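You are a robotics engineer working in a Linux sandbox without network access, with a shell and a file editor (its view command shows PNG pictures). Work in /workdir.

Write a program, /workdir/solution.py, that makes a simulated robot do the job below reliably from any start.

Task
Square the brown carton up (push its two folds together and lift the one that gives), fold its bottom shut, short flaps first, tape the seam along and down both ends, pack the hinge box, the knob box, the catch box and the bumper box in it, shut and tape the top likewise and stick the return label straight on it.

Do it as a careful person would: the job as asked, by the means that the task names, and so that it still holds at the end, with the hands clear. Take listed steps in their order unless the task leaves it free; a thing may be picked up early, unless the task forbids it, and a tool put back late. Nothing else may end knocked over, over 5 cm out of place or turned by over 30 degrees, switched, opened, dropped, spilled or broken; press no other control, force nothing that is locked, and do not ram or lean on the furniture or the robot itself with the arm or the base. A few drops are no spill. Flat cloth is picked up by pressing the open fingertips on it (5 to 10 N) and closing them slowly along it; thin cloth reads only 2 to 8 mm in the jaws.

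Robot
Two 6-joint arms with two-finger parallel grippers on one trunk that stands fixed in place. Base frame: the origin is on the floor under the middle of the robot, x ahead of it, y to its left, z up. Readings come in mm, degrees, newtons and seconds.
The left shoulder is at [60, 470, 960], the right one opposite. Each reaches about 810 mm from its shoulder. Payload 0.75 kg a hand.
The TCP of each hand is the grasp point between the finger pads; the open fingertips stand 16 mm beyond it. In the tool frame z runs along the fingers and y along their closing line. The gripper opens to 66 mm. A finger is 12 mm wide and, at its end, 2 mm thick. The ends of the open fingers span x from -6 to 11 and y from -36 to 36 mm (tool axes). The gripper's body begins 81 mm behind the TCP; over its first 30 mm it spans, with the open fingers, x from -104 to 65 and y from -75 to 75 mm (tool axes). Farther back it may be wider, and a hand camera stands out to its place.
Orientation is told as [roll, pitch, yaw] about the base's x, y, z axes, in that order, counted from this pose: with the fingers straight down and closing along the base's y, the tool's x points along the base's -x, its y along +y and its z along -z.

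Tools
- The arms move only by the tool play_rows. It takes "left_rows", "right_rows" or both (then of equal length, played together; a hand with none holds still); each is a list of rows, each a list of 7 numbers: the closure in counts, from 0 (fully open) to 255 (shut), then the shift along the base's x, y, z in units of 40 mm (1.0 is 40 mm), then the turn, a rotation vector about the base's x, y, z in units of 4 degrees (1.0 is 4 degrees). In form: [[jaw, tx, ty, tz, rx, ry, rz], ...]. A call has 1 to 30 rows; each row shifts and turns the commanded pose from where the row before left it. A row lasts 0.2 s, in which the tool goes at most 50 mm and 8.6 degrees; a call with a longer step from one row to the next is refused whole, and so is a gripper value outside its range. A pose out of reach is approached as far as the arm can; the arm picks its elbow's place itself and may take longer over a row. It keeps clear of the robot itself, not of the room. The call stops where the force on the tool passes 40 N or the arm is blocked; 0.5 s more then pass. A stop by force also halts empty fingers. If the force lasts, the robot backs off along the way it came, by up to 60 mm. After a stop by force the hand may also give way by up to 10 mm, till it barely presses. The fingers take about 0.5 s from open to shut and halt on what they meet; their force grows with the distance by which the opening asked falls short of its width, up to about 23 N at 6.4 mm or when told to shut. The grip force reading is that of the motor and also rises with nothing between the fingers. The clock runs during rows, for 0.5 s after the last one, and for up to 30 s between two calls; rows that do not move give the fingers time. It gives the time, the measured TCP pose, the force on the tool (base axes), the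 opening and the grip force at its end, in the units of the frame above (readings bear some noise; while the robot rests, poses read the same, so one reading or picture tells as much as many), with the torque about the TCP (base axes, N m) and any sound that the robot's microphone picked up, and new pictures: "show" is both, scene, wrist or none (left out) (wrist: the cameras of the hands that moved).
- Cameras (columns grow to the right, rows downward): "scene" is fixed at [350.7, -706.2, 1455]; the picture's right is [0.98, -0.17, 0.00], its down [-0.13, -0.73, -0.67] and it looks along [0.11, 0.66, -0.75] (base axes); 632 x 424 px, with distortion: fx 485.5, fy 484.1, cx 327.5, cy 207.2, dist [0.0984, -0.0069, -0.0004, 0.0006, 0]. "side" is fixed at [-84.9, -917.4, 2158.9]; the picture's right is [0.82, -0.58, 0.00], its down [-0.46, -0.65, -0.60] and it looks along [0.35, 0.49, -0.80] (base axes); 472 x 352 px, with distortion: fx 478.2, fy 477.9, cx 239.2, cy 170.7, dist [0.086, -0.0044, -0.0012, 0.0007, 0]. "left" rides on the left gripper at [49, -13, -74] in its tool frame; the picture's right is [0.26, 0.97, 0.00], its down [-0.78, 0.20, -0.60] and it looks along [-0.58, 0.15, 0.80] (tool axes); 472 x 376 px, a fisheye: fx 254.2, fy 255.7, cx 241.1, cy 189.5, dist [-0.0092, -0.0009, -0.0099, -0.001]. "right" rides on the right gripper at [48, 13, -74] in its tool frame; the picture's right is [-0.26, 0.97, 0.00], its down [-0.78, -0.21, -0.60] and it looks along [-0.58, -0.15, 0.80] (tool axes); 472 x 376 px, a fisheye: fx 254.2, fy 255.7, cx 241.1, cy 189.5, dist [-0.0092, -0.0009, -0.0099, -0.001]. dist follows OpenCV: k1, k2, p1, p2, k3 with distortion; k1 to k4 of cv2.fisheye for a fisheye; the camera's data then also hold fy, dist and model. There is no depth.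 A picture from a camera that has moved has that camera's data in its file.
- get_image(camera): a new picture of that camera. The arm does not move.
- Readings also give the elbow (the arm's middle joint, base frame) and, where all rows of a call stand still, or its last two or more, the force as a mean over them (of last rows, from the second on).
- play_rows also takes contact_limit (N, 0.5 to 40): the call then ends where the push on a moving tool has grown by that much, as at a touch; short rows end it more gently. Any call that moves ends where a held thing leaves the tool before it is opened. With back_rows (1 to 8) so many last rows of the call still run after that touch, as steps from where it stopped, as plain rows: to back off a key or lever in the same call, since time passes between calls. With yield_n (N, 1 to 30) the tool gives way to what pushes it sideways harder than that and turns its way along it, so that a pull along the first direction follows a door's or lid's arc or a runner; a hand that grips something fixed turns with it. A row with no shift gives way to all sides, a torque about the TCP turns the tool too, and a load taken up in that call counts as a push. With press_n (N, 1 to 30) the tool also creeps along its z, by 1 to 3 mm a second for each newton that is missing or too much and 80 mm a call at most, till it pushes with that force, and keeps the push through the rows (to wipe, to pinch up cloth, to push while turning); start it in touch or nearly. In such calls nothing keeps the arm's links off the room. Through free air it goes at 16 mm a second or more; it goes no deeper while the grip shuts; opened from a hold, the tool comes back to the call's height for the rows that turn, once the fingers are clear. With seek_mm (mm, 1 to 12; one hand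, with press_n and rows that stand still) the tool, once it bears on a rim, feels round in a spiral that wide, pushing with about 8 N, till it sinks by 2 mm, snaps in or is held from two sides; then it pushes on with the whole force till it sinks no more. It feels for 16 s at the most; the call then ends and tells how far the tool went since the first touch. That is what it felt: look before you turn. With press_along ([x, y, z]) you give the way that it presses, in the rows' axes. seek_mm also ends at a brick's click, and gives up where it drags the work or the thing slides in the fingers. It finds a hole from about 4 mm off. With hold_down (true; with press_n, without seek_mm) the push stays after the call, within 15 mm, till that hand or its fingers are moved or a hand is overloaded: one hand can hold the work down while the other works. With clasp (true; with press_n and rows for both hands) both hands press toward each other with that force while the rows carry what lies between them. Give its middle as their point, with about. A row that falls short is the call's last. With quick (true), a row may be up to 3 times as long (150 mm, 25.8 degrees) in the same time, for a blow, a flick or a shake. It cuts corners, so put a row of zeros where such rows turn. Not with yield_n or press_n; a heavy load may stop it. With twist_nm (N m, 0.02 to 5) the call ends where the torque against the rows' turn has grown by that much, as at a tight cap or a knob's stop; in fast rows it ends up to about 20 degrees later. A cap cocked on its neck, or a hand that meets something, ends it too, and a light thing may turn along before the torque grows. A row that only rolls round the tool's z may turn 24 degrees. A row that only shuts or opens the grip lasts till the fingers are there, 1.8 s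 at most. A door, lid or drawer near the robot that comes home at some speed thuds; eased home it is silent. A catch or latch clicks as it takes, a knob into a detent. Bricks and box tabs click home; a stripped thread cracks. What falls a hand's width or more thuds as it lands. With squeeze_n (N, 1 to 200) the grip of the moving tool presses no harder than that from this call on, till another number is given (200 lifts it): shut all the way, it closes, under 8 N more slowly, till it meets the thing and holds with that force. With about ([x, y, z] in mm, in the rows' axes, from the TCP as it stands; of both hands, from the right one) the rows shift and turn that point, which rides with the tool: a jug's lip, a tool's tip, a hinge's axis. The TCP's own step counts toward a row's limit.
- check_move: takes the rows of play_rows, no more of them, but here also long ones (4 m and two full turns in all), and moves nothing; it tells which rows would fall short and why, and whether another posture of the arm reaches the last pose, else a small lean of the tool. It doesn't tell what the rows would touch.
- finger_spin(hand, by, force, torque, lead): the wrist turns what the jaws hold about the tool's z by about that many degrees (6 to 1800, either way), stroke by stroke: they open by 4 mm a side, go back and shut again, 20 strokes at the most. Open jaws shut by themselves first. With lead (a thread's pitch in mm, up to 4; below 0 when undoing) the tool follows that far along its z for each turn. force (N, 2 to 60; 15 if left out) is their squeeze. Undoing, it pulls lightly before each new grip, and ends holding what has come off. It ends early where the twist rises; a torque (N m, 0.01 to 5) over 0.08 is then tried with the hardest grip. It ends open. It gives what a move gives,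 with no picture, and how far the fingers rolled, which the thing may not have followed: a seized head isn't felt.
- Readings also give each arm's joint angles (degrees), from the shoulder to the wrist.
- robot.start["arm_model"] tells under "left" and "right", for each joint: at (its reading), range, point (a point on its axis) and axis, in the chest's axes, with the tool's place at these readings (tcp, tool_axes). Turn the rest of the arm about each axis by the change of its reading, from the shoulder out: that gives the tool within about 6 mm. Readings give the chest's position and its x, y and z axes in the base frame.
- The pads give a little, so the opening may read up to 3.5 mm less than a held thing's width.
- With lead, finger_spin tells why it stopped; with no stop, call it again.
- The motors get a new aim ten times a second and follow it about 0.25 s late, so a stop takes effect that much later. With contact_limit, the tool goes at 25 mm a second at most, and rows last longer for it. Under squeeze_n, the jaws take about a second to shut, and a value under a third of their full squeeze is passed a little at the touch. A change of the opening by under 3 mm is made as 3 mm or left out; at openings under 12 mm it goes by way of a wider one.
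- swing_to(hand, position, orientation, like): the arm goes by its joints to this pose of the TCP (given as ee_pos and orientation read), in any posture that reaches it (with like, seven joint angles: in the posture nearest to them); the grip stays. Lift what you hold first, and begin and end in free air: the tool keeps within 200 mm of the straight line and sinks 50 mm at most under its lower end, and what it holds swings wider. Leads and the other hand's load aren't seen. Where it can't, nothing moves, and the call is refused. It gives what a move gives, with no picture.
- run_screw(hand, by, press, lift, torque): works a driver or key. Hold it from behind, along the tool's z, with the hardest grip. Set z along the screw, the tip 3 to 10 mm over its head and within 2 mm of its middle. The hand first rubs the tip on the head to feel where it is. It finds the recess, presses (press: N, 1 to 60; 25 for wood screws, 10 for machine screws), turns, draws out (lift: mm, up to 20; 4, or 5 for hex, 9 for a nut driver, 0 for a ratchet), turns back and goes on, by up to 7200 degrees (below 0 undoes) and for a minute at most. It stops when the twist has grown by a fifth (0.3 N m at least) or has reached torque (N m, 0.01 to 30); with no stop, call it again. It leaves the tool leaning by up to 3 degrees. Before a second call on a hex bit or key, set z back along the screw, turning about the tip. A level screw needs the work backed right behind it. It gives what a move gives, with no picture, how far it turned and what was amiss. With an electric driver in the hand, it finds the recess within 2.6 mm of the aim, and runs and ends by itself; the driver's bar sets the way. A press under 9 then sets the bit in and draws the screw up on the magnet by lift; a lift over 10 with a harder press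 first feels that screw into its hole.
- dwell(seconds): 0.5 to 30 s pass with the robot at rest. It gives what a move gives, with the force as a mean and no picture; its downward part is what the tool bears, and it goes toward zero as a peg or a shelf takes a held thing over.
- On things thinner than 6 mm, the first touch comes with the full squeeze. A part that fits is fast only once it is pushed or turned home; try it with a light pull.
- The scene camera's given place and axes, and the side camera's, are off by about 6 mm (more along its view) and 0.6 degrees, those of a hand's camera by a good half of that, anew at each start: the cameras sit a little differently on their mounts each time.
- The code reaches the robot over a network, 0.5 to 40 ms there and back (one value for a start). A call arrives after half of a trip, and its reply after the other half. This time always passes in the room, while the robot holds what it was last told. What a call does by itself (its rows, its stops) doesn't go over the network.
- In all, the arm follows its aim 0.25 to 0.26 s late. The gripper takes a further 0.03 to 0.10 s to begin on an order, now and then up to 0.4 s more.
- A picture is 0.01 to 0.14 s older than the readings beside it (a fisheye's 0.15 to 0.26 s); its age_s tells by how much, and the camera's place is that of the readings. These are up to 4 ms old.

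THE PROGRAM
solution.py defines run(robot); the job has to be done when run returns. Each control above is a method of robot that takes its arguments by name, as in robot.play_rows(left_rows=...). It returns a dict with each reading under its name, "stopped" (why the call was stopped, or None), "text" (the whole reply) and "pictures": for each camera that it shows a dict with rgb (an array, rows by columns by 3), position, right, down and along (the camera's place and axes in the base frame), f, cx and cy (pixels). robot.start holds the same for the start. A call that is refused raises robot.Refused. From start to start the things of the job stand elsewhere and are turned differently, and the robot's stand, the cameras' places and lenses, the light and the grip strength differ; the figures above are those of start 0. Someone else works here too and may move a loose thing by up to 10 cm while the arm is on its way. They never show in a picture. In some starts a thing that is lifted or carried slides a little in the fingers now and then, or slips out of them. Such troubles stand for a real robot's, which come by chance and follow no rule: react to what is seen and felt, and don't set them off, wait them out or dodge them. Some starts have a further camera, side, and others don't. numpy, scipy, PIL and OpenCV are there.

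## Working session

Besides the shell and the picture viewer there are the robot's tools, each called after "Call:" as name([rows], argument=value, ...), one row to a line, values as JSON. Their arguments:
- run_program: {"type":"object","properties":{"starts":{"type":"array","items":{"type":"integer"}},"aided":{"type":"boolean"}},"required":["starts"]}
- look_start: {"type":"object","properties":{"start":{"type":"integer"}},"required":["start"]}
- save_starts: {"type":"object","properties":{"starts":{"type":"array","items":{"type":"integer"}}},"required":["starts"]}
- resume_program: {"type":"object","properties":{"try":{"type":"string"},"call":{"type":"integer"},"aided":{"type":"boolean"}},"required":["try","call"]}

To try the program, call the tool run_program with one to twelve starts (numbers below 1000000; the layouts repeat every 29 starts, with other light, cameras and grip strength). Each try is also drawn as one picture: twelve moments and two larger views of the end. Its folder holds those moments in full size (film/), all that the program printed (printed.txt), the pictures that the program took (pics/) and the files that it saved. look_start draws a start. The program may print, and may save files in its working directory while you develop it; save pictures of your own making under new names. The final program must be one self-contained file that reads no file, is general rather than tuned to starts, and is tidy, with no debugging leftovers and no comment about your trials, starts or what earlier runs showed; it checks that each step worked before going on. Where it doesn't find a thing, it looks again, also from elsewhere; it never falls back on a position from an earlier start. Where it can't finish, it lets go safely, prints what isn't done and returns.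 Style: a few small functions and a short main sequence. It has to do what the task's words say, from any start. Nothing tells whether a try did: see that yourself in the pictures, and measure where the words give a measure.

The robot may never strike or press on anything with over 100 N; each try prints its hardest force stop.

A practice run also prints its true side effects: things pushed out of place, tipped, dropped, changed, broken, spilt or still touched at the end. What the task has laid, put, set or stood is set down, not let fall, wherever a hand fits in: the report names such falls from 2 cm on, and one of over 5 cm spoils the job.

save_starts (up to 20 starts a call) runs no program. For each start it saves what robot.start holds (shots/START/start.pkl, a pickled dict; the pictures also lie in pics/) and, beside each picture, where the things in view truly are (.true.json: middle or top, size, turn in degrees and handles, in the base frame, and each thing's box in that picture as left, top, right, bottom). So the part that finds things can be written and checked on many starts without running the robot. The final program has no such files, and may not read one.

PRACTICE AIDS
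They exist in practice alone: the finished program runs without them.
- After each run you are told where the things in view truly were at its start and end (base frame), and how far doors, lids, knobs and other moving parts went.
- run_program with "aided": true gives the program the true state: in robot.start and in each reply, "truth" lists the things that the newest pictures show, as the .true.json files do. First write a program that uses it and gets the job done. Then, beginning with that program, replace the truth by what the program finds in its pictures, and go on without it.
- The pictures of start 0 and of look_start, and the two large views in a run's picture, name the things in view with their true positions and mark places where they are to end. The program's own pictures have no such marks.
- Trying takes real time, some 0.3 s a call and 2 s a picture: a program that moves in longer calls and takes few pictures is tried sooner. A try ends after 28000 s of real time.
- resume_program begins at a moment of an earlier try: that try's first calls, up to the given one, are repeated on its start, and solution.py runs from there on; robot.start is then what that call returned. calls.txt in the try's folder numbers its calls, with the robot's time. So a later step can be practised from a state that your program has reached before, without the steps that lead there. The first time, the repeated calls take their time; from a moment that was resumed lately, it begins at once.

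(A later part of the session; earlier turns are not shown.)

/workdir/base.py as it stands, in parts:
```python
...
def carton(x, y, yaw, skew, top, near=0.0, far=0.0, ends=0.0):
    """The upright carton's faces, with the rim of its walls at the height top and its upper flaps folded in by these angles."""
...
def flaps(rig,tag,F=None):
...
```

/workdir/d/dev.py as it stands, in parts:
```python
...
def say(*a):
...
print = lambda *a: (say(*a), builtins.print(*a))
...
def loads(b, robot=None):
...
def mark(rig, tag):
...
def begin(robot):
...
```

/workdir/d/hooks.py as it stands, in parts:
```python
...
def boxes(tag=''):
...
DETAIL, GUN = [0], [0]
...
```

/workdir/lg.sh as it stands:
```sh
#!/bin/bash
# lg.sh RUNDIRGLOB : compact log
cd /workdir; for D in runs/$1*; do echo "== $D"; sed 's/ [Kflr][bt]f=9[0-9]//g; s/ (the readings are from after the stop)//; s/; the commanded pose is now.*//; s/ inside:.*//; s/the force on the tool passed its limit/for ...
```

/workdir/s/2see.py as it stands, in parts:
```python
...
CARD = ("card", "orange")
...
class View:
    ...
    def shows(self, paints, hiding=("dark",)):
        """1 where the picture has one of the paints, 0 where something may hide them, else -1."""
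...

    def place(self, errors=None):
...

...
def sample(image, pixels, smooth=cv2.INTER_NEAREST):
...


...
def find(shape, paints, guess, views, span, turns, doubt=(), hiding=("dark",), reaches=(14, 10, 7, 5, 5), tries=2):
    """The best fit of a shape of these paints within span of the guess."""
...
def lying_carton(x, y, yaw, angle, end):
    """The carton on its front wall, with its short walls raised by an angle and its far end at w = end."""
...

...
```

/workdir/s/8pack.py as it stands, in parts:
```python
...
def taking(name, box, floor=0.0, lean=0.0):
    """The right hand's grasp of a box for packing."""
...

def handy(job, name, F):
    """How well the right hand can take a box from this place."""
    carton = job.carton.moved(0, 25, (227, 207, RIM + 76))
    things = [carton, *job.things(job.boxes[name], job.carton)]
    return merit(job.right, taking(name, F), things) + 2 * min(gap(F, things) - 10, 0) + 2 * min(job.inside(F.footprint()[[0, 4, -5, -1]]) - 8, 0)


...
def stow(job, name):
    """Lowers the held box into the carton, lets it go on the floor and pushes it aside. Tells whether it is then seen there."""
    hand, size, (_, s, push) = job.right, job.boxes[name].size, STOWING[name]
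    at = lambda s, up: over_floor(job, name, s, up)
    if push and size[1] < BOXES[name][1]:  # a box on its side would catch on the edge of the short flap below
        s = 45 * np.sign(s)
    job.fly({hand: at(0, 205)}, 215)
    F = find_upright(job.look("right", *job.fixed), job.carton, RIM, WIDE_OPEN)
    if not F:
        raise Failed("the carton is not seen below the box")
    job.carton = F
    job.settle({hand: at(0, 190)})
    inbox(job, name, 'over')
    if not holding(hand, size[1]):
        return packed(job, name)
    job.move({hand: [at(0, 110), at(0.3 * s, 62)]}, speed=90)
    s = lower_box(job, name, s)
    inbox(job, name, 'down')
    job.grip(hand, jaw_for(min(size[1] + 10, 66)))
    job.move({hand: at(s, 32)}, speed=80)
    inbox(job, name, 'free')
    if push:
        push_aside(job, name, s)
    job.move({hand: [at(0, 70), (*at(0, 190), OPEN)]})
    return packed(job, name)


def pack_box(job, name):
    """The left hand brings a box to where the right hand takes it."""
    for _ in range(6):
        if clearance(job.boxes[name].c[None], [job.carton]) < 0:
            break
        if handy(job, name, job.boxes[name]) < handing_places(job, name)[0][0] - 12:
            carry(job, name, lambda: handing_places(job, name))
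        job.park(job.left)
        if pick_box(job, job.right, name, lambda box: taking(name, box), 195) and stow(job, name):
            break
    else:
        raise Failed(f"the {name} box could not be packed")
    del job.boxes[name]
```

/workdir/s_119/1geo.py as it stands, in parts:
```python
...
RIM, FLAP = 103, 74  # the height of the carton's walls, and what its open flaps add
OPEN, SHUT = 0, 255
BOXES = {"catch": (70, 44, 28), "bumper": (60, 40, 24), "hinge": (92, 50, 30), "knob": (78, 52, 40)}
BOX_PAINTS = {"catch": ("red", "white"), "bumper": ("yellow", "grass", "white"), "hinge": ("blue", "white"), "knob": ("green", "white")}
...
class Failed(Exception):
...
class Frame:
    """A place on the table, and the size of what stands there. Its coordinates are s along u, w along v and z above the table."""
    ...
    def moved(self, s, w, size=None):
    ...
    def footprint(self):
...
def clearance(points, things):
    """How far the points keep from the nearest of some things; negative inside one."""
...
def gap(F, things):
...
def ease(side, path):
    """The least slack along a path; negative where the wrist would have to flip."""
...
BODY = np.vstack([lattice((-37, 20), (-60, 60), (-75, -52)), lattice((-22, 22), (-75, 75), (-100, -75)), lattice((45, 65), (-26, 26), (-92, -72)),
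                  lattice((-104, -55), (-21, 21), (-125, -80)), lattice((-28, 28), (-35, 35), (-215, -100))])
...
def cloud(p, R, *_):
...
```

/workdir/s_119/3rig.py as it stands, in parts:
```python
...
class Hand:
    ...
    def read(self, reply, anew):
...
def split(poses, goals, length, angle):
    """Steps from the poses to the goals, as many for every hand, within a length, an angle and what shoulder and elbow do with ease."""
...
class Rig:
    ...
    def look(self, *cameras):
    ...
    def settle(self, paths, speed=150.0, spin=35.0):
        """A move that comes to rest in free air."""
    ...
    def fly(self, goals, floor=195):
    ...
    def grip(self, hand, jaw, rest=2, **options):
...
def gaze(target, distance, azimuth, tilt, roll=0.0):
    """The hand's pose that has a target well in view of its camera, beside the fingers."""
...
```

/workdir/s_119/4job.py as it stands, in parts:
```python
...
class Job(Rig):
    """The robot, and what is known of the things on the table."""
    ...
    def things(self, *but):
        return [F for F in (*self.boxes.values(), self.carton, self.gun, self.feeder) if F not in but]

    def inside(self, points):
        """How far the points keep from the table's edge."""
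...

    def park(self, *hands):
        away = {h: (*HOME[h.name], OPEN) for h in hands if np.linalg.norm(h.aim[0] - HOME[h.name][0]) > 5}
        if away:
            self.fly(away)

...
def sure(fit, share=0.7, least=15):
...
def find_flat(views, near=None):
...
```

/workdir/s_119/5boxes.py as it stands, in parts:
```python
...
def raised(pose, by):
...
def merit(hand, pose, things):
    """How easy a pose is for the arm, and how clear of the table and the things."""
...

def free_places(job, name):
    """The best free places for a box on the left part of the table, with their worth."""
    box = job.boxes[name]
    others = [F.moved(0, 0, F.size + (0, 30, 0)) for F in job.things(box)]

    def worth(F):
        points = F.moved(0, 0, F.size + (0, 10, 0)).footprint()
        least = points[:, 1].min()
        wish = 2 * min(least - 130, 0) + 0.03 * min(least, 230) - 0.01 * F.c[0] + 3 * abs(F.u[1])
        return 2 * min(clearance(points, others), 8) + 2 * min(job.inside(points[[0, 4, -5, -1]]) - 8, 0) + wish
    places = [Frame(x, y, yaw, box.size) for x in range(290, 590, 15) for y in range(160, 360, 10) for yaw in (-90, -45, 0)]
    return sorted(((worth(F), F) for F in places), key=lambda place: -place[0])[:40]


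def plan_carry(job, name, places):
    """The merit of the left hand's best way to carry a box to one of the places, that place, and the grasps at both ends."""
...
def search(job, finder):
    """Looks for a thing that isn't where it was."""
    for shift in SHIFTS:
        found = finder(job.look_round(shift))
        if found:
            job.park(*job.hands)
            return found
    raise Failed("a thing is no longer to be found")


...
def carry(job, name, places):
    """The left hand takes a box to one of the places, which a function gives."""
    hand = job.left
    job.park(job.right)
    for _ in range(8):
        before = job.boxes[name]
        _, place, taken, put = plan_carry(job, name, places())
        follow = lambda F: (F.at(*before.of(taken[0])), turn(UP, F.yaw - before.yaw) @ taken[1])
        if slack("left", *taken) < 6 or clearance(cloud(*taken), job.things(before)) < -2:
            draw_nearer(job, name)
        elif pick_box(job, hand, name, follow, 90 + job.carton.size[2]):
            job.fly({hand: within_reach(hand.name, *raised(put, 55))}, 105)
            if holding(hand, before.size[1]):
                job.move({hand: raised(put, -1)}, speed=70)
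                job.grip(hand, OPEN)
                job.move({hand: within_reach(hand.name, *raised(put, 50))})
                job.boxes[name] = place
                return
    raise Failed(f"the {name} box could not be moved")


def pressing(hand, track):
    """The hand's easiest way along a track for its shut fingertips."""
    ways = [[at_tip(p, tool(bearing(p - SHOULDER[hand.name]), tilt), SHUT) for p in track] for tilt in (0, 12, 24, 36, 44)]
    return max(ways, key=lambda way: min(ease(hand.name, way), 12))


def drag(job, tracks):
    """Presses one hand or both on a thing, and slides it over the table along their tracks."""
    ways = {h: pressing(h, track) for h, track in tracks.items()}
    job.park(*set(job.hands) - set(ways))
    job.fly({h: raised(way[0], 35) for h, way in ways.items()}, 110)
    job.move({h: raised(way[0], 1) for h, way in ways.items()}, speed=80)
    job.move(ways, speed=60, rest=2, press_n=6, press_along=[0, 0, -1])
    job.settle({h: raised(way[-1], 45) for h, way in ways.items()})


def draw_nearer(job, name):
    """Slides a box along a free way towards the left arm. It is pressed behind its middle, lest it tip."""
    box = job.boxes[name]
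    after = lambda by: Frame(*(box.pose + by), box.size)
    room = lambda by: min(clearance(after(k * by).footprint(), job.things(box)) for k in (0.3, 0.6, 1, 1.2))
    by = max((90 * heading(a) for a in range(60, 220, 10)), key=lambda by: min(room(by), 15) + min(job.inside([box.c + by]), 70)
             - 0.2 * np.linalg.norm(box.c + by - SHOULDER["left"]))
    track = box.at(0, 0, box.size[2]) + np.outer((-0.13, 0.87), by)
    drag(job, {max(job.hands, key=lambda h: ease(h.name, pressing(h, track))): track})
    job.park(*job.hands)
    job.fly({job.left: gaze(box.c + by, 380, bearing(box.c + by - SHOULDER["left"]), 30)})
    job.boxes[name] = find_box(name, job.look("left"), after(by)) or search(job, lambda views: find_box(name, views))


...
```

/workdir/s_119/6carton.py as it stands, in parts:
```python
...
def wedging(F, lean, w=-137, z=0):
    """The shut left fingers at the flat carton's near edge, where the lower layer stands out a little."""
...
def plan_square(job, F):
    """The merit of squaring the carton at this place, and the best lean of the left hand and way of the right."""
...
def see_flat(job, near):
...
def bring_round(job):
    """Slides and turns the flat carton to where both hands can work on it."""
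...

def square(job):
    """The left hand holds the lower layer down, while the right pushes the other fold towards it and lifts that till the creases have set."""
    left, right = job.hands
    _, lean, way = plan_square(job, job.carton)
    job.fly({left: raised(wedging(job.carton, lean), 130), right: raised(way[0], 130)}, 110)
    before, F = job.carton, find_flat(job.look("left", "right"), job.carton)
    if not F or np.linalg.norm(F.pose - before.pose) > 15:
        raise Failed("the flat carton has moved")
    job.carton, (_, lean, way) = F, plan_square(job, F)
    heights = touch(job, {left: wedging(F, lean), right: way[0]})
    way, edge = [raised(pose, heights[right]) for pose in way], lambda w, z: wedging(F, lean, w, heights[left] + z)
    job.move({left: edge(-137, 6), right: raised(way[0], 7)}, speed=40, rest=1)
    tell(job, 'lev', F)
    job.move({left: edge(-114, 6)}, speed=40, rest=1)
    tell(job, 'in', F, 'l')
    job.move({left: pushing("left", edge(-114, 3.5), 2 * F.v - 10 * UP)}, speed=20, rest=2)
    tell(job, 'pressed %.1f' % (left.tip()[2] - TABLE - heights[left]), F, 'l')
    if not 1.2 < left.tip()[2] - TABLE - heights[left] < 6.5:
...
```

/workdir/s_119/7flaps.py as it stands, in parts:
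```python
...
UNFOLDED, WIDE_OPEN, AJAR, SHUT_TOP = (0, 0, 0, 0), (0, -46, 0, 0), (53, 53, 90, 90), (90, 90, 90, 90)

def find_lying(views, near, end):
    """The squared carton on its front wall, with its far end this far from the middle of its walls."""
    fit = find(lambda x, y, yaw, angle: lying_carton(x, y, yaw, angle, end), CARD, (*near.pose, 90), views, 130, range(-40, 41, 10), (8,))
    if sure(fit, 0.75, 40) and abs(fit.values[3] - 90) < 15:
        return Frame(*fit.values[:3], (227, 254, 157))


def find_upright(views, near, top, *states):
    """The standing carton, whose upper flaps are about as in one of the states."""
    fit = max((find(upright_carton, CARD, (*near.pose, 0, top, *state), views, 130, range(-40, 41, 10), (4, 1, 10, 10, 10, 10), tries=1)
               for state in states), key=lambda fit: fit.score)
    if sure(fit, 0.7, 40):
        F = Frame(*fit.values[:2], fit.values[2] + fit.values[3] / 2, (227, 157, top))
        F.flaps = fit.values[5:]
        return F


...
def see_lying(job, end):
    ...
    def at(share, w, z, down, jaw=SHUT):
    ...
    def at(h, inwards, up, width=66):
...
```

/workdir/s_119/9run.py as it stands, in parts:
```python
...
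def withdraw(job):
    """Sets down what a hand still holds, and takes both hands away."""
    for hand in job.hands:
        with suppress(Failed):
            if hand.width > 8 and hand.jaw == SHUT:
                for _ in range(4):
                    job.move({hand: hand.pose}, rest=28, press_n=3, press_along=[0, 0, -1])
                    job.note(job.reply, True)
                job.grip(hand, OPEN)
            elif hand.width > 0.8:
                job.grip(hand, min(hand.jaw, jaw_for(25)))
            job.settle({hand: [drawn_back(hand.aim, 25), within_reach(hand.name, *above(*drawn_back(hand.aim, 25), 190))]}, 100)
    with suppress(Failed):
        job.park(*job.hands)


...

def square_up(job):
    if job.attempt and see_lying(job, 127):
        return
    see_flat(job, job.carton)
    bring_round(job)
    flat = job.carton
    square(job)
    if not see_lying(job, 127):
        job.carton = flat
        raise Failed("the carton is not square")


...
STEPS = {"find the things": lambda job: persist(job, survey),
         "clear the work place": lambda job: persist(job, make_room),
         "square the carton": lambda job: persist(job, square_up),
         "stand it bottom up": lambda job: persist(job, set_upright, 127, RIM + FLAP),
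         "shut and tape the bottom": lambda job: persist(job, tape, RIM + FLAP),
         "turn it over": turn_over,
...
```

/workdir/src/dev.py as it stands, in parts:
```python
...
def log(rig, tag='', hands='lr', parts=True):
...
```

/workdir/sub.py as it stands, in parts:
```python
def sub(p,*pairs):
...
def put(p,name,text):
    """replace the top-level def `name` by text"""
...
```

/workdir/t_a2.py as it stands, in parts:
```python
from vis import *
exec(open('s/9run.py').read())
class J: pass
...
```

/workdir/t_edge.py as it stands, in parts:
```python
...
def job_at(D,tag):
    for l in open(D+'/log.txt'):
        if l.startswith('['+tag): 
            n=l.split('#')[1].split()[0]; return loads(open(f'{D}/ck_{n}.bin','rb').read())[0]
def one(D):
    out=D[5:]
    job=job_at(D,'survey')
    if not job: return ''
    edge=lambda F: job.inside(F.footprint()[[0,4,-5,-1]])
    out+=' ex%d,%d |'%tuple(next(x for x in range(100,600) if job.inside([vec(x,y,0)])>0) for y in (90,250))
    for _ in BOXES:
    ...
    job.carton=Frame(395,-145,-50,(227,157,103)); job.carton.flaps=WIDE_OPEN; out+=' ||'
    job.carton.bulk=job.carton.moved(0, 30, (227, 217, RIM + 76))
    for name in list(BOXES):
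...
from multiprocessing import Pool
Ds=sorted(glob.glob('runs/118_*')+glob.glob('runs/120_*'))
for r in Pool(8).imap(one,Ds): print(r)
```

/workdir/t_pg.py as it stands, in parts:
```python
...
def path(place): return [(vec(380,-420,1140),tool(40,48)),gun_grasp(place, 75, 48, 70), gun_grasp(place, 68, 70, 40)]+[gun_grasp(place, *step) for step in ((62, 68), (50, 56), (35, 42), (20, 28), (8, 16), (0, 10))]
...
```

View /workdir/v/a.png

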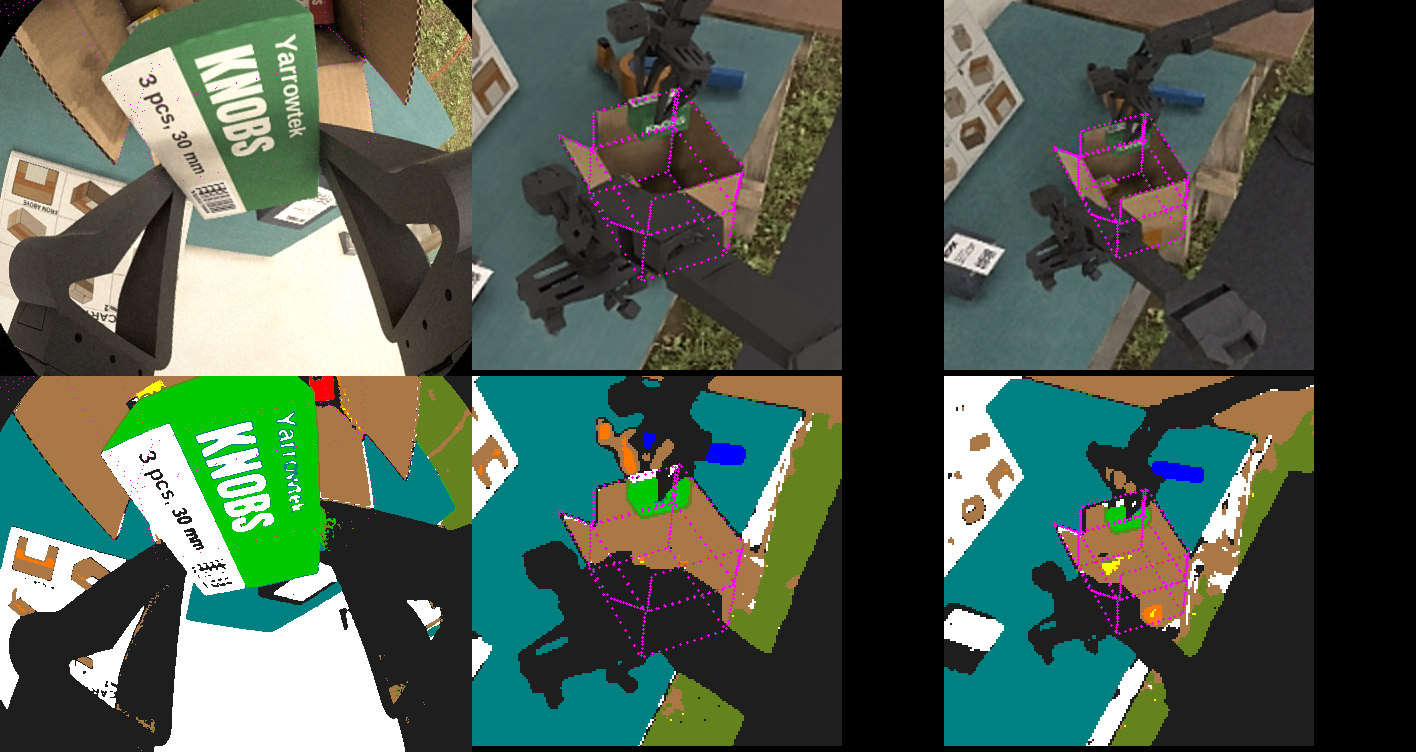

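```bash
cd /workdir; cat sub.py; cat > ed1.py <<'E'
from sub import *
sub('s/4job.py',
('''        return [F for F in (*self.boxes.values(), self.carton, self.gun, self.feeder) if F not in but]''',
 '''        return [getattr(F, "bulk", F) for F in (*self.boxes.values(), self.carton, self.gun, self.feeder) if F not in but]'''),
('''    def park(self, *hands):''','''    def footing(self, box):
        """What a box's distance from the table's edge is worth."""
        edge = self.inside(box.footprint()[[0, 4, -5, -1]])
        return 2 * min(edge - 8, 0) + 0.15 * (min(edge, 50) - 10)

    def park(self, *hands):'''))
sub('s/5boxes.py',
('''2 * min(job.inside(points[[0, 4, -5, -1]]) - 8, 0) + wish''','''job.footing(F) + wish'''),
('''        if found:
            job.park(*job.hands)''','''        if found and job.inside([found.c]) > -10:
            job.park(*job.hands)'''),
('''    for _ in range(8):
        before = job.boxes[name]''','''    for tries in range(8):
        before = job.boxes[name]'''),
('''clearance(cloud(*taken), job.things(before)) < -2:''','''clearance(cloud(*taken), job.things(before)) < -2 or tries == 4:'''),
('''def pressing(hand, track):
    """The hand's easiest way along a track for its shut fingertips."""''','''def pressing(hand, track, things=()):
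    """The hand's easiest way along a track for its shut fingertips, clear of some things."""'''),
('''key=lambda way: min(ease(hand.name, way), 12))


def drag(job, tracks):''','''key=lambda way: min(ease(hand.name, way), 12) + min(clearance(cloud(*way[0])[:len(BODY)], things), 5))


def drag(job, tracks, things=()):'''),
('''pressing(h, track) for h, track''','''pressing(h, track, things) for h, track'''),
('''for h, way in ways.items()}, 110)''','''for h, way in ways.items()}, 97 + job.carton.size[2])'''),
('''pressing(h, track))): track})''','''pressing(h, track))): track}, job.things(box))'''))
sub('s/7flaps.py',
('''    fit = max((find(upright_carton, CARD, (*near.pose, 0, top, *state), views, 130, range(-40, 41, 10), (4, 1, 10, 10, 10, 10), tries=1)
               for state in states), key=lambda fit: fit.score)''',
'''    fit = max((find(upright_carton, CARD, (*near.pose, 0, top, *state), views, 130, range(-40, 41, 10), (4, 1, 10, 10, 10, 10),
                    ("dark", "red", "yellow", "blue", "green"), tries=1) for state in states), key=lambda fit: fit.score)'''),
('''        F.flaps = fit.values[5:]
''','''        F.flaps = fit.values[5:]
        F.bulk = F.moved(0, 27, (227, 211, top + 76)) if F.flaps[1] < -20 else F
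'''))
put('s/7flaps.py','find_lying','''def find_lying(views, near, end):
    """The opened carton on its front wall, with its far end this far from the middle of its walls."""
    for angle in (90, 68):
        fit = find(lambda *values: lying_carton(*values, end), CARD, (*near.pose, angle), views, 130, range(-40, 41, 10), (8,))
        if sure(fit, 0.75, 40) and 55 < fit.values[3] < 105:
            F = Frame(*fit.values[:3], (227, 254, 157))
            F.angle = fit.values[3]
            return F
''')
sub('s/6carton.py',
('''def square(job):
    """The left hand holds the lower layer down, while the right pushes the other fold towards it and lifts that till the creases have set."""
    left, right = job.hands
    _, lean, way = plan_square(job, job.carton)
    job.fly({left: raised(wedging(job.carton, lean), 130), right: raised(way[0], 130)}, 110)
    before, F = job.carton, find_flat(job.look("left", "right"), job.carton)
    if not F or np.linalg.norm(F.pose - before.pose) > 15:
        raise Failed("the flat carton has moved")
    job.carton, (_, lean, way) = F, plan_square(job, F)
''','''def flattened(F):
    """Where the carton would lie if it were flat."""
    return F if F.size[2] < 20 else F.moved(75, 0, (372, 254, 13))


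def square(job, finder):
    """The left hand holds the lower layer down, while the right pushes the other fold towards it and lifts that till the creases have set."""
    (left, right), before, tall = job.hands, job.carton, job.carton.size[2] > 20
    _, lean, way = plan_square(job, flattened(before))
    job.fly({left: raised(wedging(flattened(before), lean, -137 - 25 * tall), 130), right: raised(way[0], 130)}, 110 + 70 * tall)
    found = finder(job.look("left", "right"), before)
    if not found or np.linalg.norm(found.pose - before.pose) > 15:
        raise Failed("the carton has moved")
    job.carton, F = found, flattened(found)
    _, lean, way = plan_square(job, F)
'''))
put('s/9run.py','square_up','''def square_up(job):
    if not (job.attempt and see_lying(job, 127)):
        see_flat(job, flattened(job.carton))
        bring_round(job)
        square(job, find_flat)
        if not see_lying(job, 127):
            raise Failed("the carton has not opened")
    if job.carton.angle < (84 if job.attempt < 2 else 75) and plan_square(job, flattened(job.carton))[0] > -25:
        square(job, lambda views, near: find_lying(views, near, 127))
        see_lying(job, 127)
''')
sub('s/9run.py',
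('''            if hand.width > 8 and hand.jaw == SHUT:''','''            if hand.width > 8 and hand.jaw == SHUT:
                job.grip(hand, SHUT, rest=4)
            if hand.width > 8 and hand.jaw == SHUT:'''))
put('s/8pack.py','handy','''def handy(job, name, F):
    """How well the right hand can take a box from this place."""
    things = job.things(job.boxes[name])
    return merit(job.right, taking(name, F), things) + 2 * min(gap(F, things) - 10, 0) + job.footing(F)
''')
put('s/8pack.py','packed','''def see_open(job):
    """Looks at the open carton, if need be with the left hand too, and gives the right hand's view."""
    views, F = job.look("right", *job.fixed), job.carton
    job.carton = find_upright(views, F, RIM, WIDE_OPEN) or find_upright(views + job.look("left"), F, RIM, WIDE_OPEN) or F
    return views[0]


def packed(job, name):
    """Whether the box's paint shows inside the carton."""
    job.settle({job.right: (*gaze(job.carton.at(0, 25, 20), 300, job.carton.yaw + 90, 0), OPEN)})
    view = see_open(job)
    pixels = view.pixels(np.array([[job.carton.at(s, w, 35) for s in range(-108, 109, 2)] for w in range(-72, 73, 2)]))
    say('   packed', name, *[f"{n[0]}:{4 * (sample(view.shows(BOX_PAINTS[n][:1]), pixels) > 0).sum()}" for n in BOXES])
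    return (sample(view.shows(BOX_PAINTS[name][:1]), pixels) > 0).sum() > 60
''')
sub('s/8pack.py',
('''    F = find_upright(job.look("right", *job.fixed), job.carton, RIM, WIDE_OPEN)
    if not F:
        raise Failed("the carton is not seen below the box")
    job.carton = F
''','''    see_open(job)
'''),
('''    for _ in range(6):
        if clearance(job.boxes[name].c[None], [job.carton]) < 0:
            break
''','''    for tries in range(6):
        if clearance(job.boxes[name].c[None], [job.carton]) < 0 or (job.attempt and not tries and packed(job, name)):
            break
'''))
E
python3 ed1.py; sed -i 's/moved(0, 30, (227, 217/moved(0, 27, (227, 211/' t_edge.py; python3 t_edge.py; grep -n "job.things\|job.carton" s/8tape.py s/8xlabel.py | cut -c1-170
```

```text
def sub(p,*pairs):
    s=open(p).read()
    for a,b in pairs:
        if s.count(a)!=1: print('!! NOT APPLIED',p,repr(a[:70]),s.count(a)); continue
        s=s.replace(a,b)
    open(p,'w').write(s)
def put(p,name,text):
    """replace the top-level def `name` by text"""
    import re
    s=open(p).read()
    m=re.search(r'^def '+name+r'\(.*?(?=^\n\n\S|\Z)',s,re.S|re.M); assert m,(p,name)
    s=s[:m.start()]+(text.strip('\n')+'\n' if text else '')+s[m.end()+(0 if text else 2):]
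    open(p,'w').write(s.rstrip('\n')+'\n')
118_start25 ex306,309 | k:515,260,-90 e51 m90 b:380,160,-90 e53 m89 c:470,160,0 e128 m45 || c:350,80,40 e4 h21 m85 b:350,80,40 e9 h31 m95 h:350,90,70 e6 h18 m82 k:350,90,70 e7 h23 m87
118_start27 ex310,312 | h:395,280,-90 e57 m92 c:470,350,-90 e110 m88 || c:350,90,70 e8 h23 m87 b:350,90,55 e7 h25 m83 h:365,100,55 e9 h10 m74 k:365,90,40 e9 h18 m60
118_start28 ex316,316 | k:395,210,-90 e51 m90 b:500,220,-90 e50 m84 h:575,210,-90 e44 m76 c:485,160,0 e118 m32 || c:365,90,40 e9 h20 m65 b:365,90,40 e14 h22 m80 h:365,90,70 e11 h8 m71 k:365,100,70 e12 h11 m75
118_start29 ex307,306 | h:380,300,-90 e50 m92 c:365,210,-90 e37 m29 || c:350,90,70 e11 h23 m86 b:350,80,40 e7 h30 m93 h:350,90,70 e4 h14 m77 k:350,90,70 e5 h19 m83
118_start34 ex261,261 | k:335,210,-90 e49 m91 h:425,200,-90 e57 m89 c:515,220,-90 e50 m67 b:575,160,-90 e115 m-86 || c:335,90,70 e42 h37 m100 b:335,90,70 e46 h37 m97 h:335,80,70 e35 h36 m100 k:335,80,70 e37 h36 m100
118_start35 ex311,311 | c:395,290,-90 e63 m92 b:485,260,-90 e155 m64 || c:350,90,70 e7 h22 m85 b:350,100,70 e11 h24 m88 h:365,100,55 e8 h10 m73 k:365,90,40 e8 h18 m78
118_start40 ex261,261 | h:335,250,-90 e50 m92 b:485,270,-90 e50 m91 c:575,270,-90 e45 m85 || c:335,90,70 e42 h37 m100 b:335,90,70 e46 h37 m101 h:335,80,70 e36 h36 m100 k:335,80,70 e37 h36 m100
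118_start41 ex262,261 | h:335,310,-90 e45 m90 c:425,280,-90 e87 m90 || c:335,90,70 e40 h36 m100 b:335,90,70 e44 h37 m101 h:335,80,70 e34 h36 m99 k:335,80,70 e35 h36 m100
118_start42 ex266,266 | k:350,260,-90 e51 m92 c:350,170,-90 e63 m90 h:440,260,-90 e44 m78 b:575,300,-90 e20 m35 || c:335,90,70 e37 h36 m100 b:350,80,40 e49 h37 m98 h:335,80,70 e31 h35 m96 k:335,80,70 e32 h35 m99
118_start43 ex266,266 | h:395,340,-90 e66 m85 || c:335,90,70 e37 h36 m100 b:350,80,40 e49 h37 m101 h:335,80,70 e31 h35 m99 k:335,80,70 e32 h35 m99
118_start44 ex262,261 | || c:335,90,70 e40 h36 m100 b:335,90,70 e44 h37 m97 h:335,80,70 e34 h36 m99 k:335,80,70 e35 h36 m100
118_start45 ex221,311 | c:335,170,-90 e45 m89 b:425,170,-90 e53 m83 k:500,170,-90 e46 m78 h:575,190,-90 e19 m-269 || c:335,80,55 e77 h38 m102 b:335,90,55 e81 h38 m93 h:335,80,55 e68 h38 m92 k:335,80,55 e71 h38 m102
120_start125 ex266,268 | c:350,210,-90 e55 m88 k:440,210,-90 e51 m87 b:545,220,-90 e50 m86 h:575,160,0 e115 m-99 || c:335,90,70 e37 h36 m100 b:350,80,40 e49 h37 m101 h:335,80,70 e31 h35 m81 k:335,80,70 e32 h35 m99
120_start136 ex321,321 | h:395,300,-90 e50 m92 c:485,290,-90 e75 m80 || c:365,100,55 e7 h12 m76 b:365,90,40 e9 h21 m74 h:380,80,70 e21 h7 m71 k:365,100,70 e7 h9 m73
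120_start138 ex213,214 | c:290,200,-90 e55 m89 || c:335,80,55 e85 h38 m102 b:335,90,55 e89 h38 m102 h:335,80,55 e76 h38 m102 k:335,80,55 e79 h38 m102
120_start140 ex266,266 | h:560,280,-90 e69 m90 c:320,320,-90 e33 m86 || c:335,90,70 e37 h36 m100 b:350,80,40 e49 h37 m98 h:335,80,70 e31 h35 m99 k:335,80,70 e32 h35 m99
s/8tape.py:12:    worth = lambda twist, tilt: merit(job.right, gun_grasp(job.gun, twist, tilt), [job.carton]) - 0.3 * abs(twist) - 0.2 * abs(tilt - 8)
s/8tape.py:39:    R = tool(job.carton.yaw + 90, np.interp(job.reply["right_grasp_force"], (23, 33), (48, 52)))
s/8tape.py:43:    G = R.T @ gun_axes(job.carton, 0)
s/8tape.py:49:    job.gun = find_gun(hover(job, hand, best_gun_grasp(job), job.carton.size[2] + 70), job.gun) or search(job, find_gun)
s/8tape.py:63:    F, (offset, axes) = job.carton, job.held
s/8tape.py:98:    return job.carton.of(p + R @ job.held[0]) - job.carton.size[2] * UP
s/8tape.py:103:    F = job.carton
s/8tape.py:122:        job.carton = job.carton.moved(8, 0)
s/8tape.py:129:    F, hand, high = job.carton, job.right, RIM + FLAP - job.carton.size[2]
s/8tape.py:156:    F, left, firm = job.carton, job.left, np.interp(job.reply["right_grasp_force"], (21, 31), (0, 1))
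s/8tape.py:161:    F = job.carton
s/8tape.py:202:    F, ends = job.carton, dict(zip(job.hands, (-1, 1)))
s/8tape.py:205:    job.carton = F = find_upright(views, F, F.size[2], SHUT_TOP) or F
s/8tape.py:214:    if min(job.carton.flaps[:2]) > 75 and taped(job):
s/8tape.py:216:    F = job.carton
s/8tape.py:224:            job.carton = seen
s/8xlabel.py:35:    F, (left, right) = job.carton, job.hands
s/8xlabel.py:54:    job.spot = max((Frame(400, y, -49, job.carton.size) for y in (-190, -197, -204)), key=lambda F: min(clearance(hand, [F]), 10))
s/8xlabel.py:59:    F = find_upright(views, job.carton, RIM, SHUT_TOP) or job.carton
```

```bash
cd /workdir; cat > t_edge2.py <<'E'
from vis import *
import sys,copy
def job_at(D,tag):
    for l in open(D+'/log.txt'):
        if l.startswith('['+tag): 
            n=l.split('#')[1].split()[0]; return loads(open(f'{D}/ck_{n}.bin','rb').read())[0]
def one(D):
    out='%2d'%(int(D.split('start')[1])%29)
    for cap in (8,32,50):
        job=job_at(D,'survey')
        if not job: return ''
        edge=lambda F: job.inside(F.footprint()[[0,4,-5,-1]])
        Job.footing=lambda self,F: 2*min(edge(F)-8,0)+0.15*(min(edge(F),cap)-10)
        o=''
        for _ in BOXES:
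            names = [name for name, box in job.boxes.items() if box.footprint()[:, 1].min() < 120]
            if len(names)<3 and not o: return ''
            if names:
                name = max(names, key=lambda n: plan_carry(job, n, free_places(job, n))[0] + 0.02 * job.boxes[n].c[1])
                P=free_places(job,name); m,F,a,b=plan_carry(job,name,P); job.boxes[name]=F
                w=[w for w,G in P if G is F][0]-job.footing(F)+merit(job.left,b,job.things(F))
                o+=f' {name[0]}{F.c[0]:.0f},{F.c[1]:.0f}:{w:.0f}'
        out+=f'{o:58s}|'
    return out
from multiprocessing import Pool
Ds={int(D.split('start')[1])%29:D for D in sorted(glob.glob('runs/11[0-8]_*')+glob.glob('runs/120_*')) if os.path.exists(D+'/log.txt') and '[survey]' in open(D+'/log.txt').read()} if (os:=__import__('os')) else 0
for r in Pool(2).imap(one,[Ds[k] for k in sorted(Ds)]):
    if r: print(r)
E
time python3 t_edge2.py
```

```text
multiprocessing.pool.RemoteTraceback: 
"""
Traceback (most recent call last):
  File "/workdir/t_edge2.py", line 10, in one
    job=job_at(D,'survey')
  File "/workdir/t_edge2.py", line 6, in job_at
    n=l.split('#')[1].split()[0]; return loads(open(f'{D}/ck_{n}.bin','rb').read())[0]
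                                         ~~~~~^^^^^^^^^^^^^^^^^^^^^^^^^^^^^^^^^^^^^
  File "<string>", line 44, in loads
AttributeError: Can't get attribute 'Robot' on <module '__main__' from '/workdir/t_edge2.py'>
"""

The above exception was the direct cause of the following exception:

Traceback (most recent call last):
  File "/workdir/t_edge2.py", line 27, in <module>
    for r in Pool(2).imap(one,[Ds[k] for k in sorted(Ds)]):
             ~~~~~~~~~~~~^^^^^^^^^^^^^^^^^^^^^^^^^^^^^^^^^
AttributeError: Can't get attribute 'Robot' on <module '__main__' from '/workdir/t_edge2.py'>

real	0m0.879s
user	0m0.561s
sys	0m0.100s
```

```bash
cd /workdir; sed -i 's/^def job_at/class Robot: pass\ndef job_at/' t_edge2.py; time python3 t_edge2.py 2>&1 | tail -24
```

```text
 2 k305,270:55 h395,280:54 c485,270:53 b305,190:53          | k335,270:55 h425,270:53 c515,270:53 b320,190:53          | k350,260:54 h440,260:53 c530,270:53 b335,180:52          |
 5 k305,250:54 h395,240:53 c485,260:53 b290,170:52          | k320,230:54 h410,220:52 c500,230:52 b575,250:47          | k335,210:53 h425,200:51 c515,220:51 b575,160:20          |
 9 c305,250:54 k395,250:53 b500,260:53 h575,190:50          | c335,230:54 k425,230:52 b530,230:52 h560,160:35          | c350,210:53 k440,210:52 b545,220:51 h575,160:14          |
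11 h305,280:55 b395,270:54 c470,290:53                      | h320,270:55 b410,280:54 c485,280:53                      | h335,250:54 b485,270:53 c575,270:52                      |
13 k305,270:55 c395,270:54 h410,180:51 b545,310:52          | k335,270:55 c425,270:54 h350,170:49 b575,300:52          | k350,260:54 c350,170:52 h440,260:49 b575,300:52          |
16 c290,200:53 b380,210:53 k455,200:51 h560,200:50          | c305,180:52 b395,190:52 k470,180:51 h575,180:49          | c335,170:52 b425,170:51 k500,170:50 h575,190:30          |
25 k515,270:53 b350,190:52 c485,170:47                      | k515,270:53 b365,180:52 c485,170:47                      | k515,260:52 b380,160:51 c470,160:47                      |
28 k350,250:54 b455,260:53 h545,240:51 c455,180:51          | k380,230:53 b485,230:52 h575,220:50 c470,160:38          | k395,210:52 b500,220:52 h575,210:45 c485,160:21          |
real	1m22.979s
user	2m23.187s
sys	0m0.137s
```

```bash
cd /workdir; cat > ed2.py <<'E'
from sub import *
sub('s/4job.py',
('''    def footing(self, box):
        """What a box's distance from the table's edge is worth."""''','''    def footing(self, box, ample=50):
        """What a box's distance from the table's edge is worth, up to an ample one."""'''),
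('min(edge, 50)','min(edge, ample)'))
sub('s/5boxes.py',
('''def free_places(job, name):''','''def in_the_way(job):
    return [name for name, box in job.boxes.items() if box.footprint()[:, 1].min() < 120]


def free_places(job, name):'''),
('''    box = job.boxes[name]
    others =''','''    box, ample = job.boxes[name], 50 if len(in_the_way(job)) < 3 else 15
    others ='''),
('job.footing(F) + wish','job.footing(F, ample) + wish'),
('''        names = [name for name, box in job.boxes.items() if box.footprint()[:, 1].min() < 120]
        if names:
            name = max(names, key''','''        if in_the_way(job):
            name = max(in_the_way(job), key'''))
E
python3 ed2.py
cat > e/sq2.py <<'E'
_lifting = lifting
SHORT = [1]
def lifting(F, *a):
    way = _lifting(F, *a)
    return way[:8] + [way[8]] * 4 + way[12:] if SHORT[0] else way
_square = square
def square(job, finder):
    try: _square(job, finder)
    finally: SHORT[0] = 0
def run(robot):
    job = begin(robot); DETAIL[0] = 1
    for step in list(STEPS)[:4]:
        say('==', step); STEPS[step](job); mark(job, 'step')
cv2.setNumThreads(1)
E
./mk.sh e/sq2.py
```

```text
(no output)
```

Call:
run_program(starts=[44,138], aided=true)

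```text
start 44: the program crashed; ended at 292 s after 215 calls; force stops 0; side effects: none; picture: runs/121_start44/film.png
truly, at the start (base frame, mm): brown carton middle [428.0, -33.0, 742.0], turned -80.0 degrees; hinge box middle [375.0, 179.0, 755.0], turned -167.0 degrees; brown carton inside top [384.0, -40.0, 818.0], turned -80.0 degrees; knob box middle [308.0, 296.0, 760.0], turned -29.0 degrees; catch box middle [534.0, 162.0, 754.0], turned 122.0 degrees; bumper box middle [419.0, 286.0, 752.0], turned -36.0 degrees; return label middle [530.0, 322.0, 815.0], turned -93.0 degrees; brown carton left bottom flap middle [338.0, -13.0, 748.0], turned to 0.0 degrees (shut 90.0, open 0.0); brown carton front bottom flap middle [340.0, -48.0, 742.0], turned to 0.0 degrees (shut 90.0, open 0.0); brown carton left wall middle [421.0, 2.0, 748.0], turned to 2.0 degrees (shut 90.0, open 0.0); brown carton back bottom flap middle [366.0, -196.0, 751.0], turned to 0.0 degrees (shut 90.0, open 0.0); brown carton back wall middle [454.0, -180.0, 751.0], turned to 178.0 degrees (shut 90.0, open 0.0); brown carton left top flap middle [505.0, 17.0, 748.0], turned to 0.0 degrees (shut 90.0, open 0.0); brown carton front top flap middle [515.0, -17.0, 742.0], turned to 0.0 degrees (shut 90.0, open 0.0); label feeder middle [556.0, 320.0, 777.0], turned -93.0 degrees; brown carton right bottom flap middle [376.0, -230.0, 744.0], turned to -0.0 degrees (shut 90.0, open 0.0)
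truly, at the end (base frame, mm): brown carton middle [493.0, -77.0, 742.0], turned -110.0 degrees; hinge box middle [375.0, 179.0, 755.0], turned -167.0 degrees; knob box middle [308.0, 296.0, 760.0], turned -29.0 degrees; catch box middle [534.0, 162.0, 754.0], turned 122.0 degrees; bumper box middle [419.0, 286.0, 752.0], turned -36.0 degrees; return label middle [530.0, 322.0, 815.0], turned -93.0 degrees; brown carton back bottom flap middle [377.0, -134.0, 863.0], turned to -0.1 degrees (shut 90.0, open 0.0); brown carton right bottom flap middle [359.0, -195.0, 801.0], turned to 0.9 degrees (shut 90.0, open 0.0); brown carton left bottom flap middle [436.0, 13.0, 803.0], turned to 0.2 degrees (shut 90.0, open 0.0); brown carton back wall middle [461.0, -165.0, 862.0], turned to 128.9 degrees (shut 90.0, open 0.0); brown carton front bottom flap middle [410.0, -46.0, 742.0], turned to -0.1 degrees (shut 90.0, open 0.0); blue tape gun middle [454.0, -469.0, 769.0], turned 11.0 degrees; brown carton right wall middle [438.0, -225.0, 801.0], turned to 51.1 degrees (shut 90.0, open 0.0); brown carton left wall middle [516.0, -16.0, 803.0], turned to 51.1 degrees (shut 90.0, open 0.0); brown carton back top flap middle [544.0, -196.0, 862.0], turned to 0.0 degrees (shut 90.0, open 0.0); brown carton right top flap middle [518.0, -255.0, 801.0], turned to -0.0 degrees (shut 90.0, open 0.0)
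truly, parts that move: brown carton left bottom flap turns from 90 (shut) to 0 (open) degrees: 0 at the start, 0 to 0.2 on the way, 0.2 at the end; brown carton front bottom flap turns from 90 (shut) to 0 (open) degrees: 0 at the start, -0.1 to 1.2 on the way, -0.1 at the end; brown carton left wall turns from 90 (shut) to 0 (open) degrees: 2 at the start, 2 to 101.8 on the way, 51.1 at the end; brown carton back bottom flap turns from 90 (shut) to 0 (open) degrees: 0 at the start, -0.1 to 0 on the way, -0.1 at the end; brown carton back wall turns from 90 (shut) to 0 (open) degrees: 178 at the start, 78.2 to 178 on the way, 128.9 at the end; brown carton left top flap turns from 90 (shut) to 0 (open) degrees: 0 at the start, 0 to 0 on the way, 0 at the end; brown carton front top flap turns from 90 (shut) to 0 (open) degrees: 0 at the start, 0 to 0.1 on the way, 0.1 at the end; brown carton right bottom flap turns from 90 (shut) to 0 (open) degrees: -0 at the start, -0 to 1 on the way, 0.9 at the end
Trying again: the carton has not opened.
Trying again: a thing is no longer to be found.
Trying again: a thing is no longer to be found.
Traceback (most recent call last):
  File "solution.py", line 1908, in run
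    say('==', step); STEPS[step](job); mark(job, 'step')
                     ~~~~~~~~~~~^^^^^
  File "solution.py", line 1686, in <lambda>
    "square the carton": lambda job: persist(job, square_up),
                                     ~~~~~~~^^^^^^^^^^^^^^^^
  File "solution.py", line 1644, in persist
    return step(job, *args)
  File "solution.py", line 1656, in square_up
    see_flat(job, flattened(job.carton))
    ~~~~~~~~^^^^^^^^^^^^^^^^^^^^^^^^^^^^
  File "solution.py", line 884, in see_flat
    job.carton = find_flat(job.look("right", *job.fixed), near) or search(job, find_flat)
                                                                   ~~~~~~^^^^^^^^^^^^^^^^
  File "solution.py", line 746, in search
    raise Failed("a thing is no longer to be found")
<run_path>.Failed: a thing is no longer to be found

start 138: the program crashed; ended at 325 s after 236 calls; force stops 0; side effects: none; picture: runs/121_start138/film.png
truly, at the start (base frame, mm): brown carton middle [319.0, -41.0, 742.0], turned -74.0 degrees; hinge box middle [409.0, 166.0, 755.0], turned -175.0 degrees; brown carton inside top [276.0, -54.0, 818.0], turned -74.0 degrees; knob box middle [333.0, 383.0, 760.0], turned 152.0 degrees; catch box middle [531.0, 121.0, 754.0], turned -169.0 degrees; bumper box middle [350.0, 277.0, 752.0], turned -70.0 degrees; return label middle [523.0, 255.0, 815.0], turned -84.0 degrees; label feeder middle [549.0, 257.0, 777.0], turned -84.0 degrees; brown carton back wall middle [361.0, -185.0, 751.0], turned to 178.0 degrees (shut 90.0, open 0.0); brown carton left wall middle [309.0, -8.0, 748.0], turned to 2.0 degrees (shut 90.0, open 0.0); brown carton front top flap middle [405.0, -17.0, 742.0], turned to 0.0 degrees (shut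 90.0, open 0.0); brown carton left top flap middle [391.0, 16.0, 748.0], turned to 0.0 degrees (shut 90.0, open 0.0); brown carton back top flap middle [446.0, -161.0, 751.0], turned to 0.0 degrees (shut 90.0, open 0.0); brown carton front bottom flap middle [234.0, -66.0, 742.0], turned to 0.0 degrees (shut 90.0, open 0.0); brown carton left bottom flap middle [228.0, -31.0, 748.0], turned to 0.0 degrees (shut 90.0, open 0.0); brown carton back bottom flap middle [275.0, -210.0, 751.0], turned to 0.0 degrees (shut 90.0, open 0.0)
truly, at the end (base frame, mm): brown carton middle [492.0, -8.0, 742.0], turned -112.0 degrees; hinge box middle [409.0, 166.0, 755.0], turned -175.0 degrees; brown carton inside top [451.0, 9.0, 819.0], turned -112.0 degrees; knob box middle [333.0, 383.0, 760.0], turned 152.0 degrees; catch box middle [292.0, 196.0, 754.0], turned 89.0 degrees; bumper box middle [350.0, 277.0, 752.0], turned -70.0 degrees; return label middle [523.0, 255.0, 815.0], turned -84.0 degrees; brown carton back bottom flap middle [371.0, -70.0, 855.0], turned to -0.7 degrees (shut 90.0, open 0.0); brown carton right bottom flap middle [352.0, -127.0, 797.0], turned to 0.0 degrees (shut 90.0, open 0.0); brown carton back wall middle [453.0, -103.0, 855.0], turned to 133.4 degrees (shut 90.0, open 0.0); brown carton right wall middle [430.0, -159.0, 797.0], turned to 46.6 degrees (shut 90.0, open 0.0); brown carton left bottom flap middle [436.0, 79.0, 799.0], turned to 1.4 degrees (shut 90.0, open 0.0); brown carton front bottom flap middle [410.0, 26.0, 742.0], turned to -0.1 degrees (shut 90.0, open 0.0); brown carton back top flap middle [535.0, -137.0, 854.0], turned to 0.0 degrees (shut 90.0, open 0.0); brown carton left wall middle [515.0, 47.0, 800.0], turned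 to 46.6 degrees (shut 90.0, open 0.0); brown carton right top flap middle [509.0, -191.0, 797.0], turned to 0.0 degrees (shut 90.0, open 0.0)
truly, parts that move: brown carton back wall turns from 90 (shut) to 0 (open) degrees: 178 at the start, 82.9 to 178 on the way, 133.4 at the end; brown carton left wall turns from 90 (shut) to 0 (open) degrees: 2 at the start, 2 to 97.1 on the way, 46.6 at the end; brown carton front top flap turns from 90 (shut) to 0 (open) degrees: 0 at the start, 0 to 0.1 on the way, 0.1 at the end; brown carton left top flap turns from 90 (shut) to 0 (open) degrees: 0 at the start, 0 to 0 on the way, 0 at the end; brown carton back top flap turns from 90 (shut) to 0 (open) degrees: 0 at the start, 0 to 0 on the way, 0 at the end; brown carton front bottom flap turns from 90 (shut) to 0 (open) degrees: 0 at the start, -0.1 to 1.9 on the way, -0.1 at the end; brown carton left bottom flap turns from 90 (shut) to 0 (open) degrees: 0 at the start, 0 to 2.6 on the way, 1.4 at the end; brown carton back bottom flap turns from 90 (shut) to 0 (open) degrees: 0 at the start, -0.7 to 0 on the way, -0.7 at the end
Trying again: the carton has not opened.
Trying again: a thing is no longer to be found.
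Trying again: a thing is no longer to be found.
Traceback (most recent call last):
  File "solution.py", line 1908, in run
    say('==', step); STEPS[step](job); mark(job, 'step')
                     ~~~~~~~~~~~^^^^^
  File "solution.py", line 1686, in <lambda>
    "square the carton": lambda job: persist(job, square_up),
                                     ~~~~~~~^^^^^^^^^^^^^^^^
  File "solution.py", line 1644, in persist
    return step(job, *args)
  File "solution.py", line 1656, in square_up
    see_flat(job, flattened(job.carton))
    ~~~~~~~~^^^^^^^^^^^^^^^^^^^^^^^^^^^^
  File "solution.py", line 884, in see_flat
    job.carton = find_flat(job.look("right", *job.fixed), near) or search(job, find_flat)
                                                                   ~~~~~~^^^^^^^^^^^^^^^^
  File "solution.py", line 746, in search
    raise Failed("a thing is no longer to be found")
<run_path>.Failed: a thing is no longer to be found
```

```bash
cd /workdir; W=200 ./lg.sh 121_ | grep -v ' rd \|held \|there\|pick\|carry '
```

```text
== runs/121_start138
[survey] #14 t=15  lw=2 carton:319,-41,742 y-74
[make_room] #26 t=47  lw=2
[bring_round] #48 t=88  lw=2
   lev #55 l: tip -62,-137,8 e -2,0,-0 F -4,-2,2 w0 | r: tip 177,-65,33 e 1,-3,-0 F 2,-2,3 w66 |  lw=2 carton:478,-9,742 y-109
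   in #56 l: tip -59,-114,10 e 1,0,2 F -2,-4,3 w0 |  lw=2 carton:491,-13,742 y-113
   pressed 2.7 #57 l: tip -62,-114,5 e 7,5,14 F 0,-0,13 w0 |  lw=2 carton:491,-13,742 y-113
   25 #58 l: tip -63,-113,5 e 6,5,14 F -1,-1,14 w0 | r: tip 141,-60,86 e 5,2,-2 F 4,-0,-4 w66 |  lw=23 carton:492,-12,742 y-113
   135 #61 l: tip -64,-113,4 e 5,6,14 F -0,-1,14 w0 | r: tip -18,-56,170 e -1,6,2 F 3,-0,1 w66 |  fbf=2 lbf=3 lw=97 carton:493,-10,744 y-113 t2
   off #63 l: tip -58,-161,123 e 2,-1,1 F 2,1,-3 w0 | r: tip 90,-62,205 e 0,0,-2 F -4,2,-3 w66 |  lw=47 carton:492,-8,742 y-112
[square] #63 t=126  lw=47 carton:492,-8,742 y-112
  #68_14 lying  None err False 0.91/186 47
Trying again: the carton has not opened.
  #78_15 lying  None err False 0.92/189 47
  #82_16 flat  None err False 0.32/199 
  #96_17 flat  None err False 0.35/600 
  #110_18 flat  None err False 0.42/715 
  #124_19 flat  None err False 0.37/582 
Trying again: a thing is no longer to be found.
  #134_20 lying  None err False 0.92/189 47
  #138_21 flat  None err False 0.32/197 
  #152_22 flat  None err False 0.36/607 
  #166_23 flat  None err False 0.41/704 
  #180_24 flat  None err False 0.38/585 
Trying again: a thing is no longer to be found.
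  #190_25 lying  None err False 0.90/185 48
  #194_26 flat  None err False 0.31/195 
  #208_27 flat  None err False 0.35/596 
  #222_28 flat  None err False 0.42/722 
  #236_29 flat  None err False 0.38/600 
    job.carton = find_flat(job.look("right", *job.fixed), near) or search(job, find_flat)
                                                                   ~~~~~~^^^^^^^^^^^^^^^^
  File "solution.py", line 746, in search
    raise Failed("a thing is no longer to be found")
<run_path>.Failed: a thing is no longer to be found
== runs/121_start44
[survey] #14 t=15  lw=2 carton:428,-33,742 y-80
[make_room] #14 t=15  lw=2 carton:428,-33,742 y-80
[bring_round] #27 t=52  lw=2 carton:484,-75,742 y-108
   lev #34 l: tip -60,-136,6 e 0,1,-1 F 0,-0,-1 w0 | r: tip 172,-61,28 e -1,1,1 F -0,1,1 w66 |  lw=2 carton:484,-75,742 y-108
   in #35 l: tip -61,-116,8 e -1,-2,1 F -4,-3,3 w0 |  lw=2 carton:492,-79,742 y-111
   pressed 2.7 #36 l: tip -61,-116,4 e 10,1,17 F -2,-4,16 w0 |  lw=2 carton:492,-79,742 y-111
   25 #37 l: tip -62,-115,4 e 9,2,17 F -3,-4,17 w0 | r: tip 142,-59,79 e 8,3,-3 F 6,-1,-4 w66 |  lw=24 carton:494,-78,742 y-110
   135 #40 l: tip -62,-115,4 e 9,3,17 F -3,-5,16 w0 | r: tip -17,-60,159 e 3,2,-3 F 3,-2,1 w66 |  lw=102 carton:494,-78,743 y-110 t1
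   off #42 l: tip -60,-164,121 e -0,-4,-0 F 1,-0,-3 w0 | r: tip 89,-66,198 e 2,-4,-2 F -4,2,-2 w66 |  lw=51 carton:493,-77,742 y-110
[square] #42 t=90  lw=51 carton:493,-77,742 y-110
  #47_12 lying  None err False 0.85/177 52
Trying again: the carton has not opened.
  #57_13 lying  None err False 0.88/184 52
  #61_14 flat  None err False 0.38/256 
  #75_15 flat  None err False 0.44/798 
  #89_16 flat  None err False 0.50/810 
  #103_17 flat  None err False 0.43/799 
Trying again: a thing is no longer to be found.
  #113_18 lying  None err False 0.89/192 52
  #117_19 flat  None err False 0.32/211 
  #131_20 flat  None err False 0.43/788 
  #145_21 flat  None err False 0.50/824 
  #159_22 flat  None err False 0.44/819 
Trying again: a thing is no longer to be found.
  #169_23 lying  None err False 0.88/188 52
  #173_24 flat  None err False 0.19/126 
  #187_25 flat  None err False 0.43/789 
  #201_26 flat  None err False 0.50/826 
  #215_27 flat  None err False 0.44/783 
    job.carton = find_flat(job.look("right", *job.fixed), near) or search(job, find_flat)
                                                                   ~~~~~~^^^^^^^^^^^^^^^^
  File "solution.py", line 746, in search
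    raise Failed("a thing is no longer to be found")
<run_path>.Failed: a thing is no longer to be found
```

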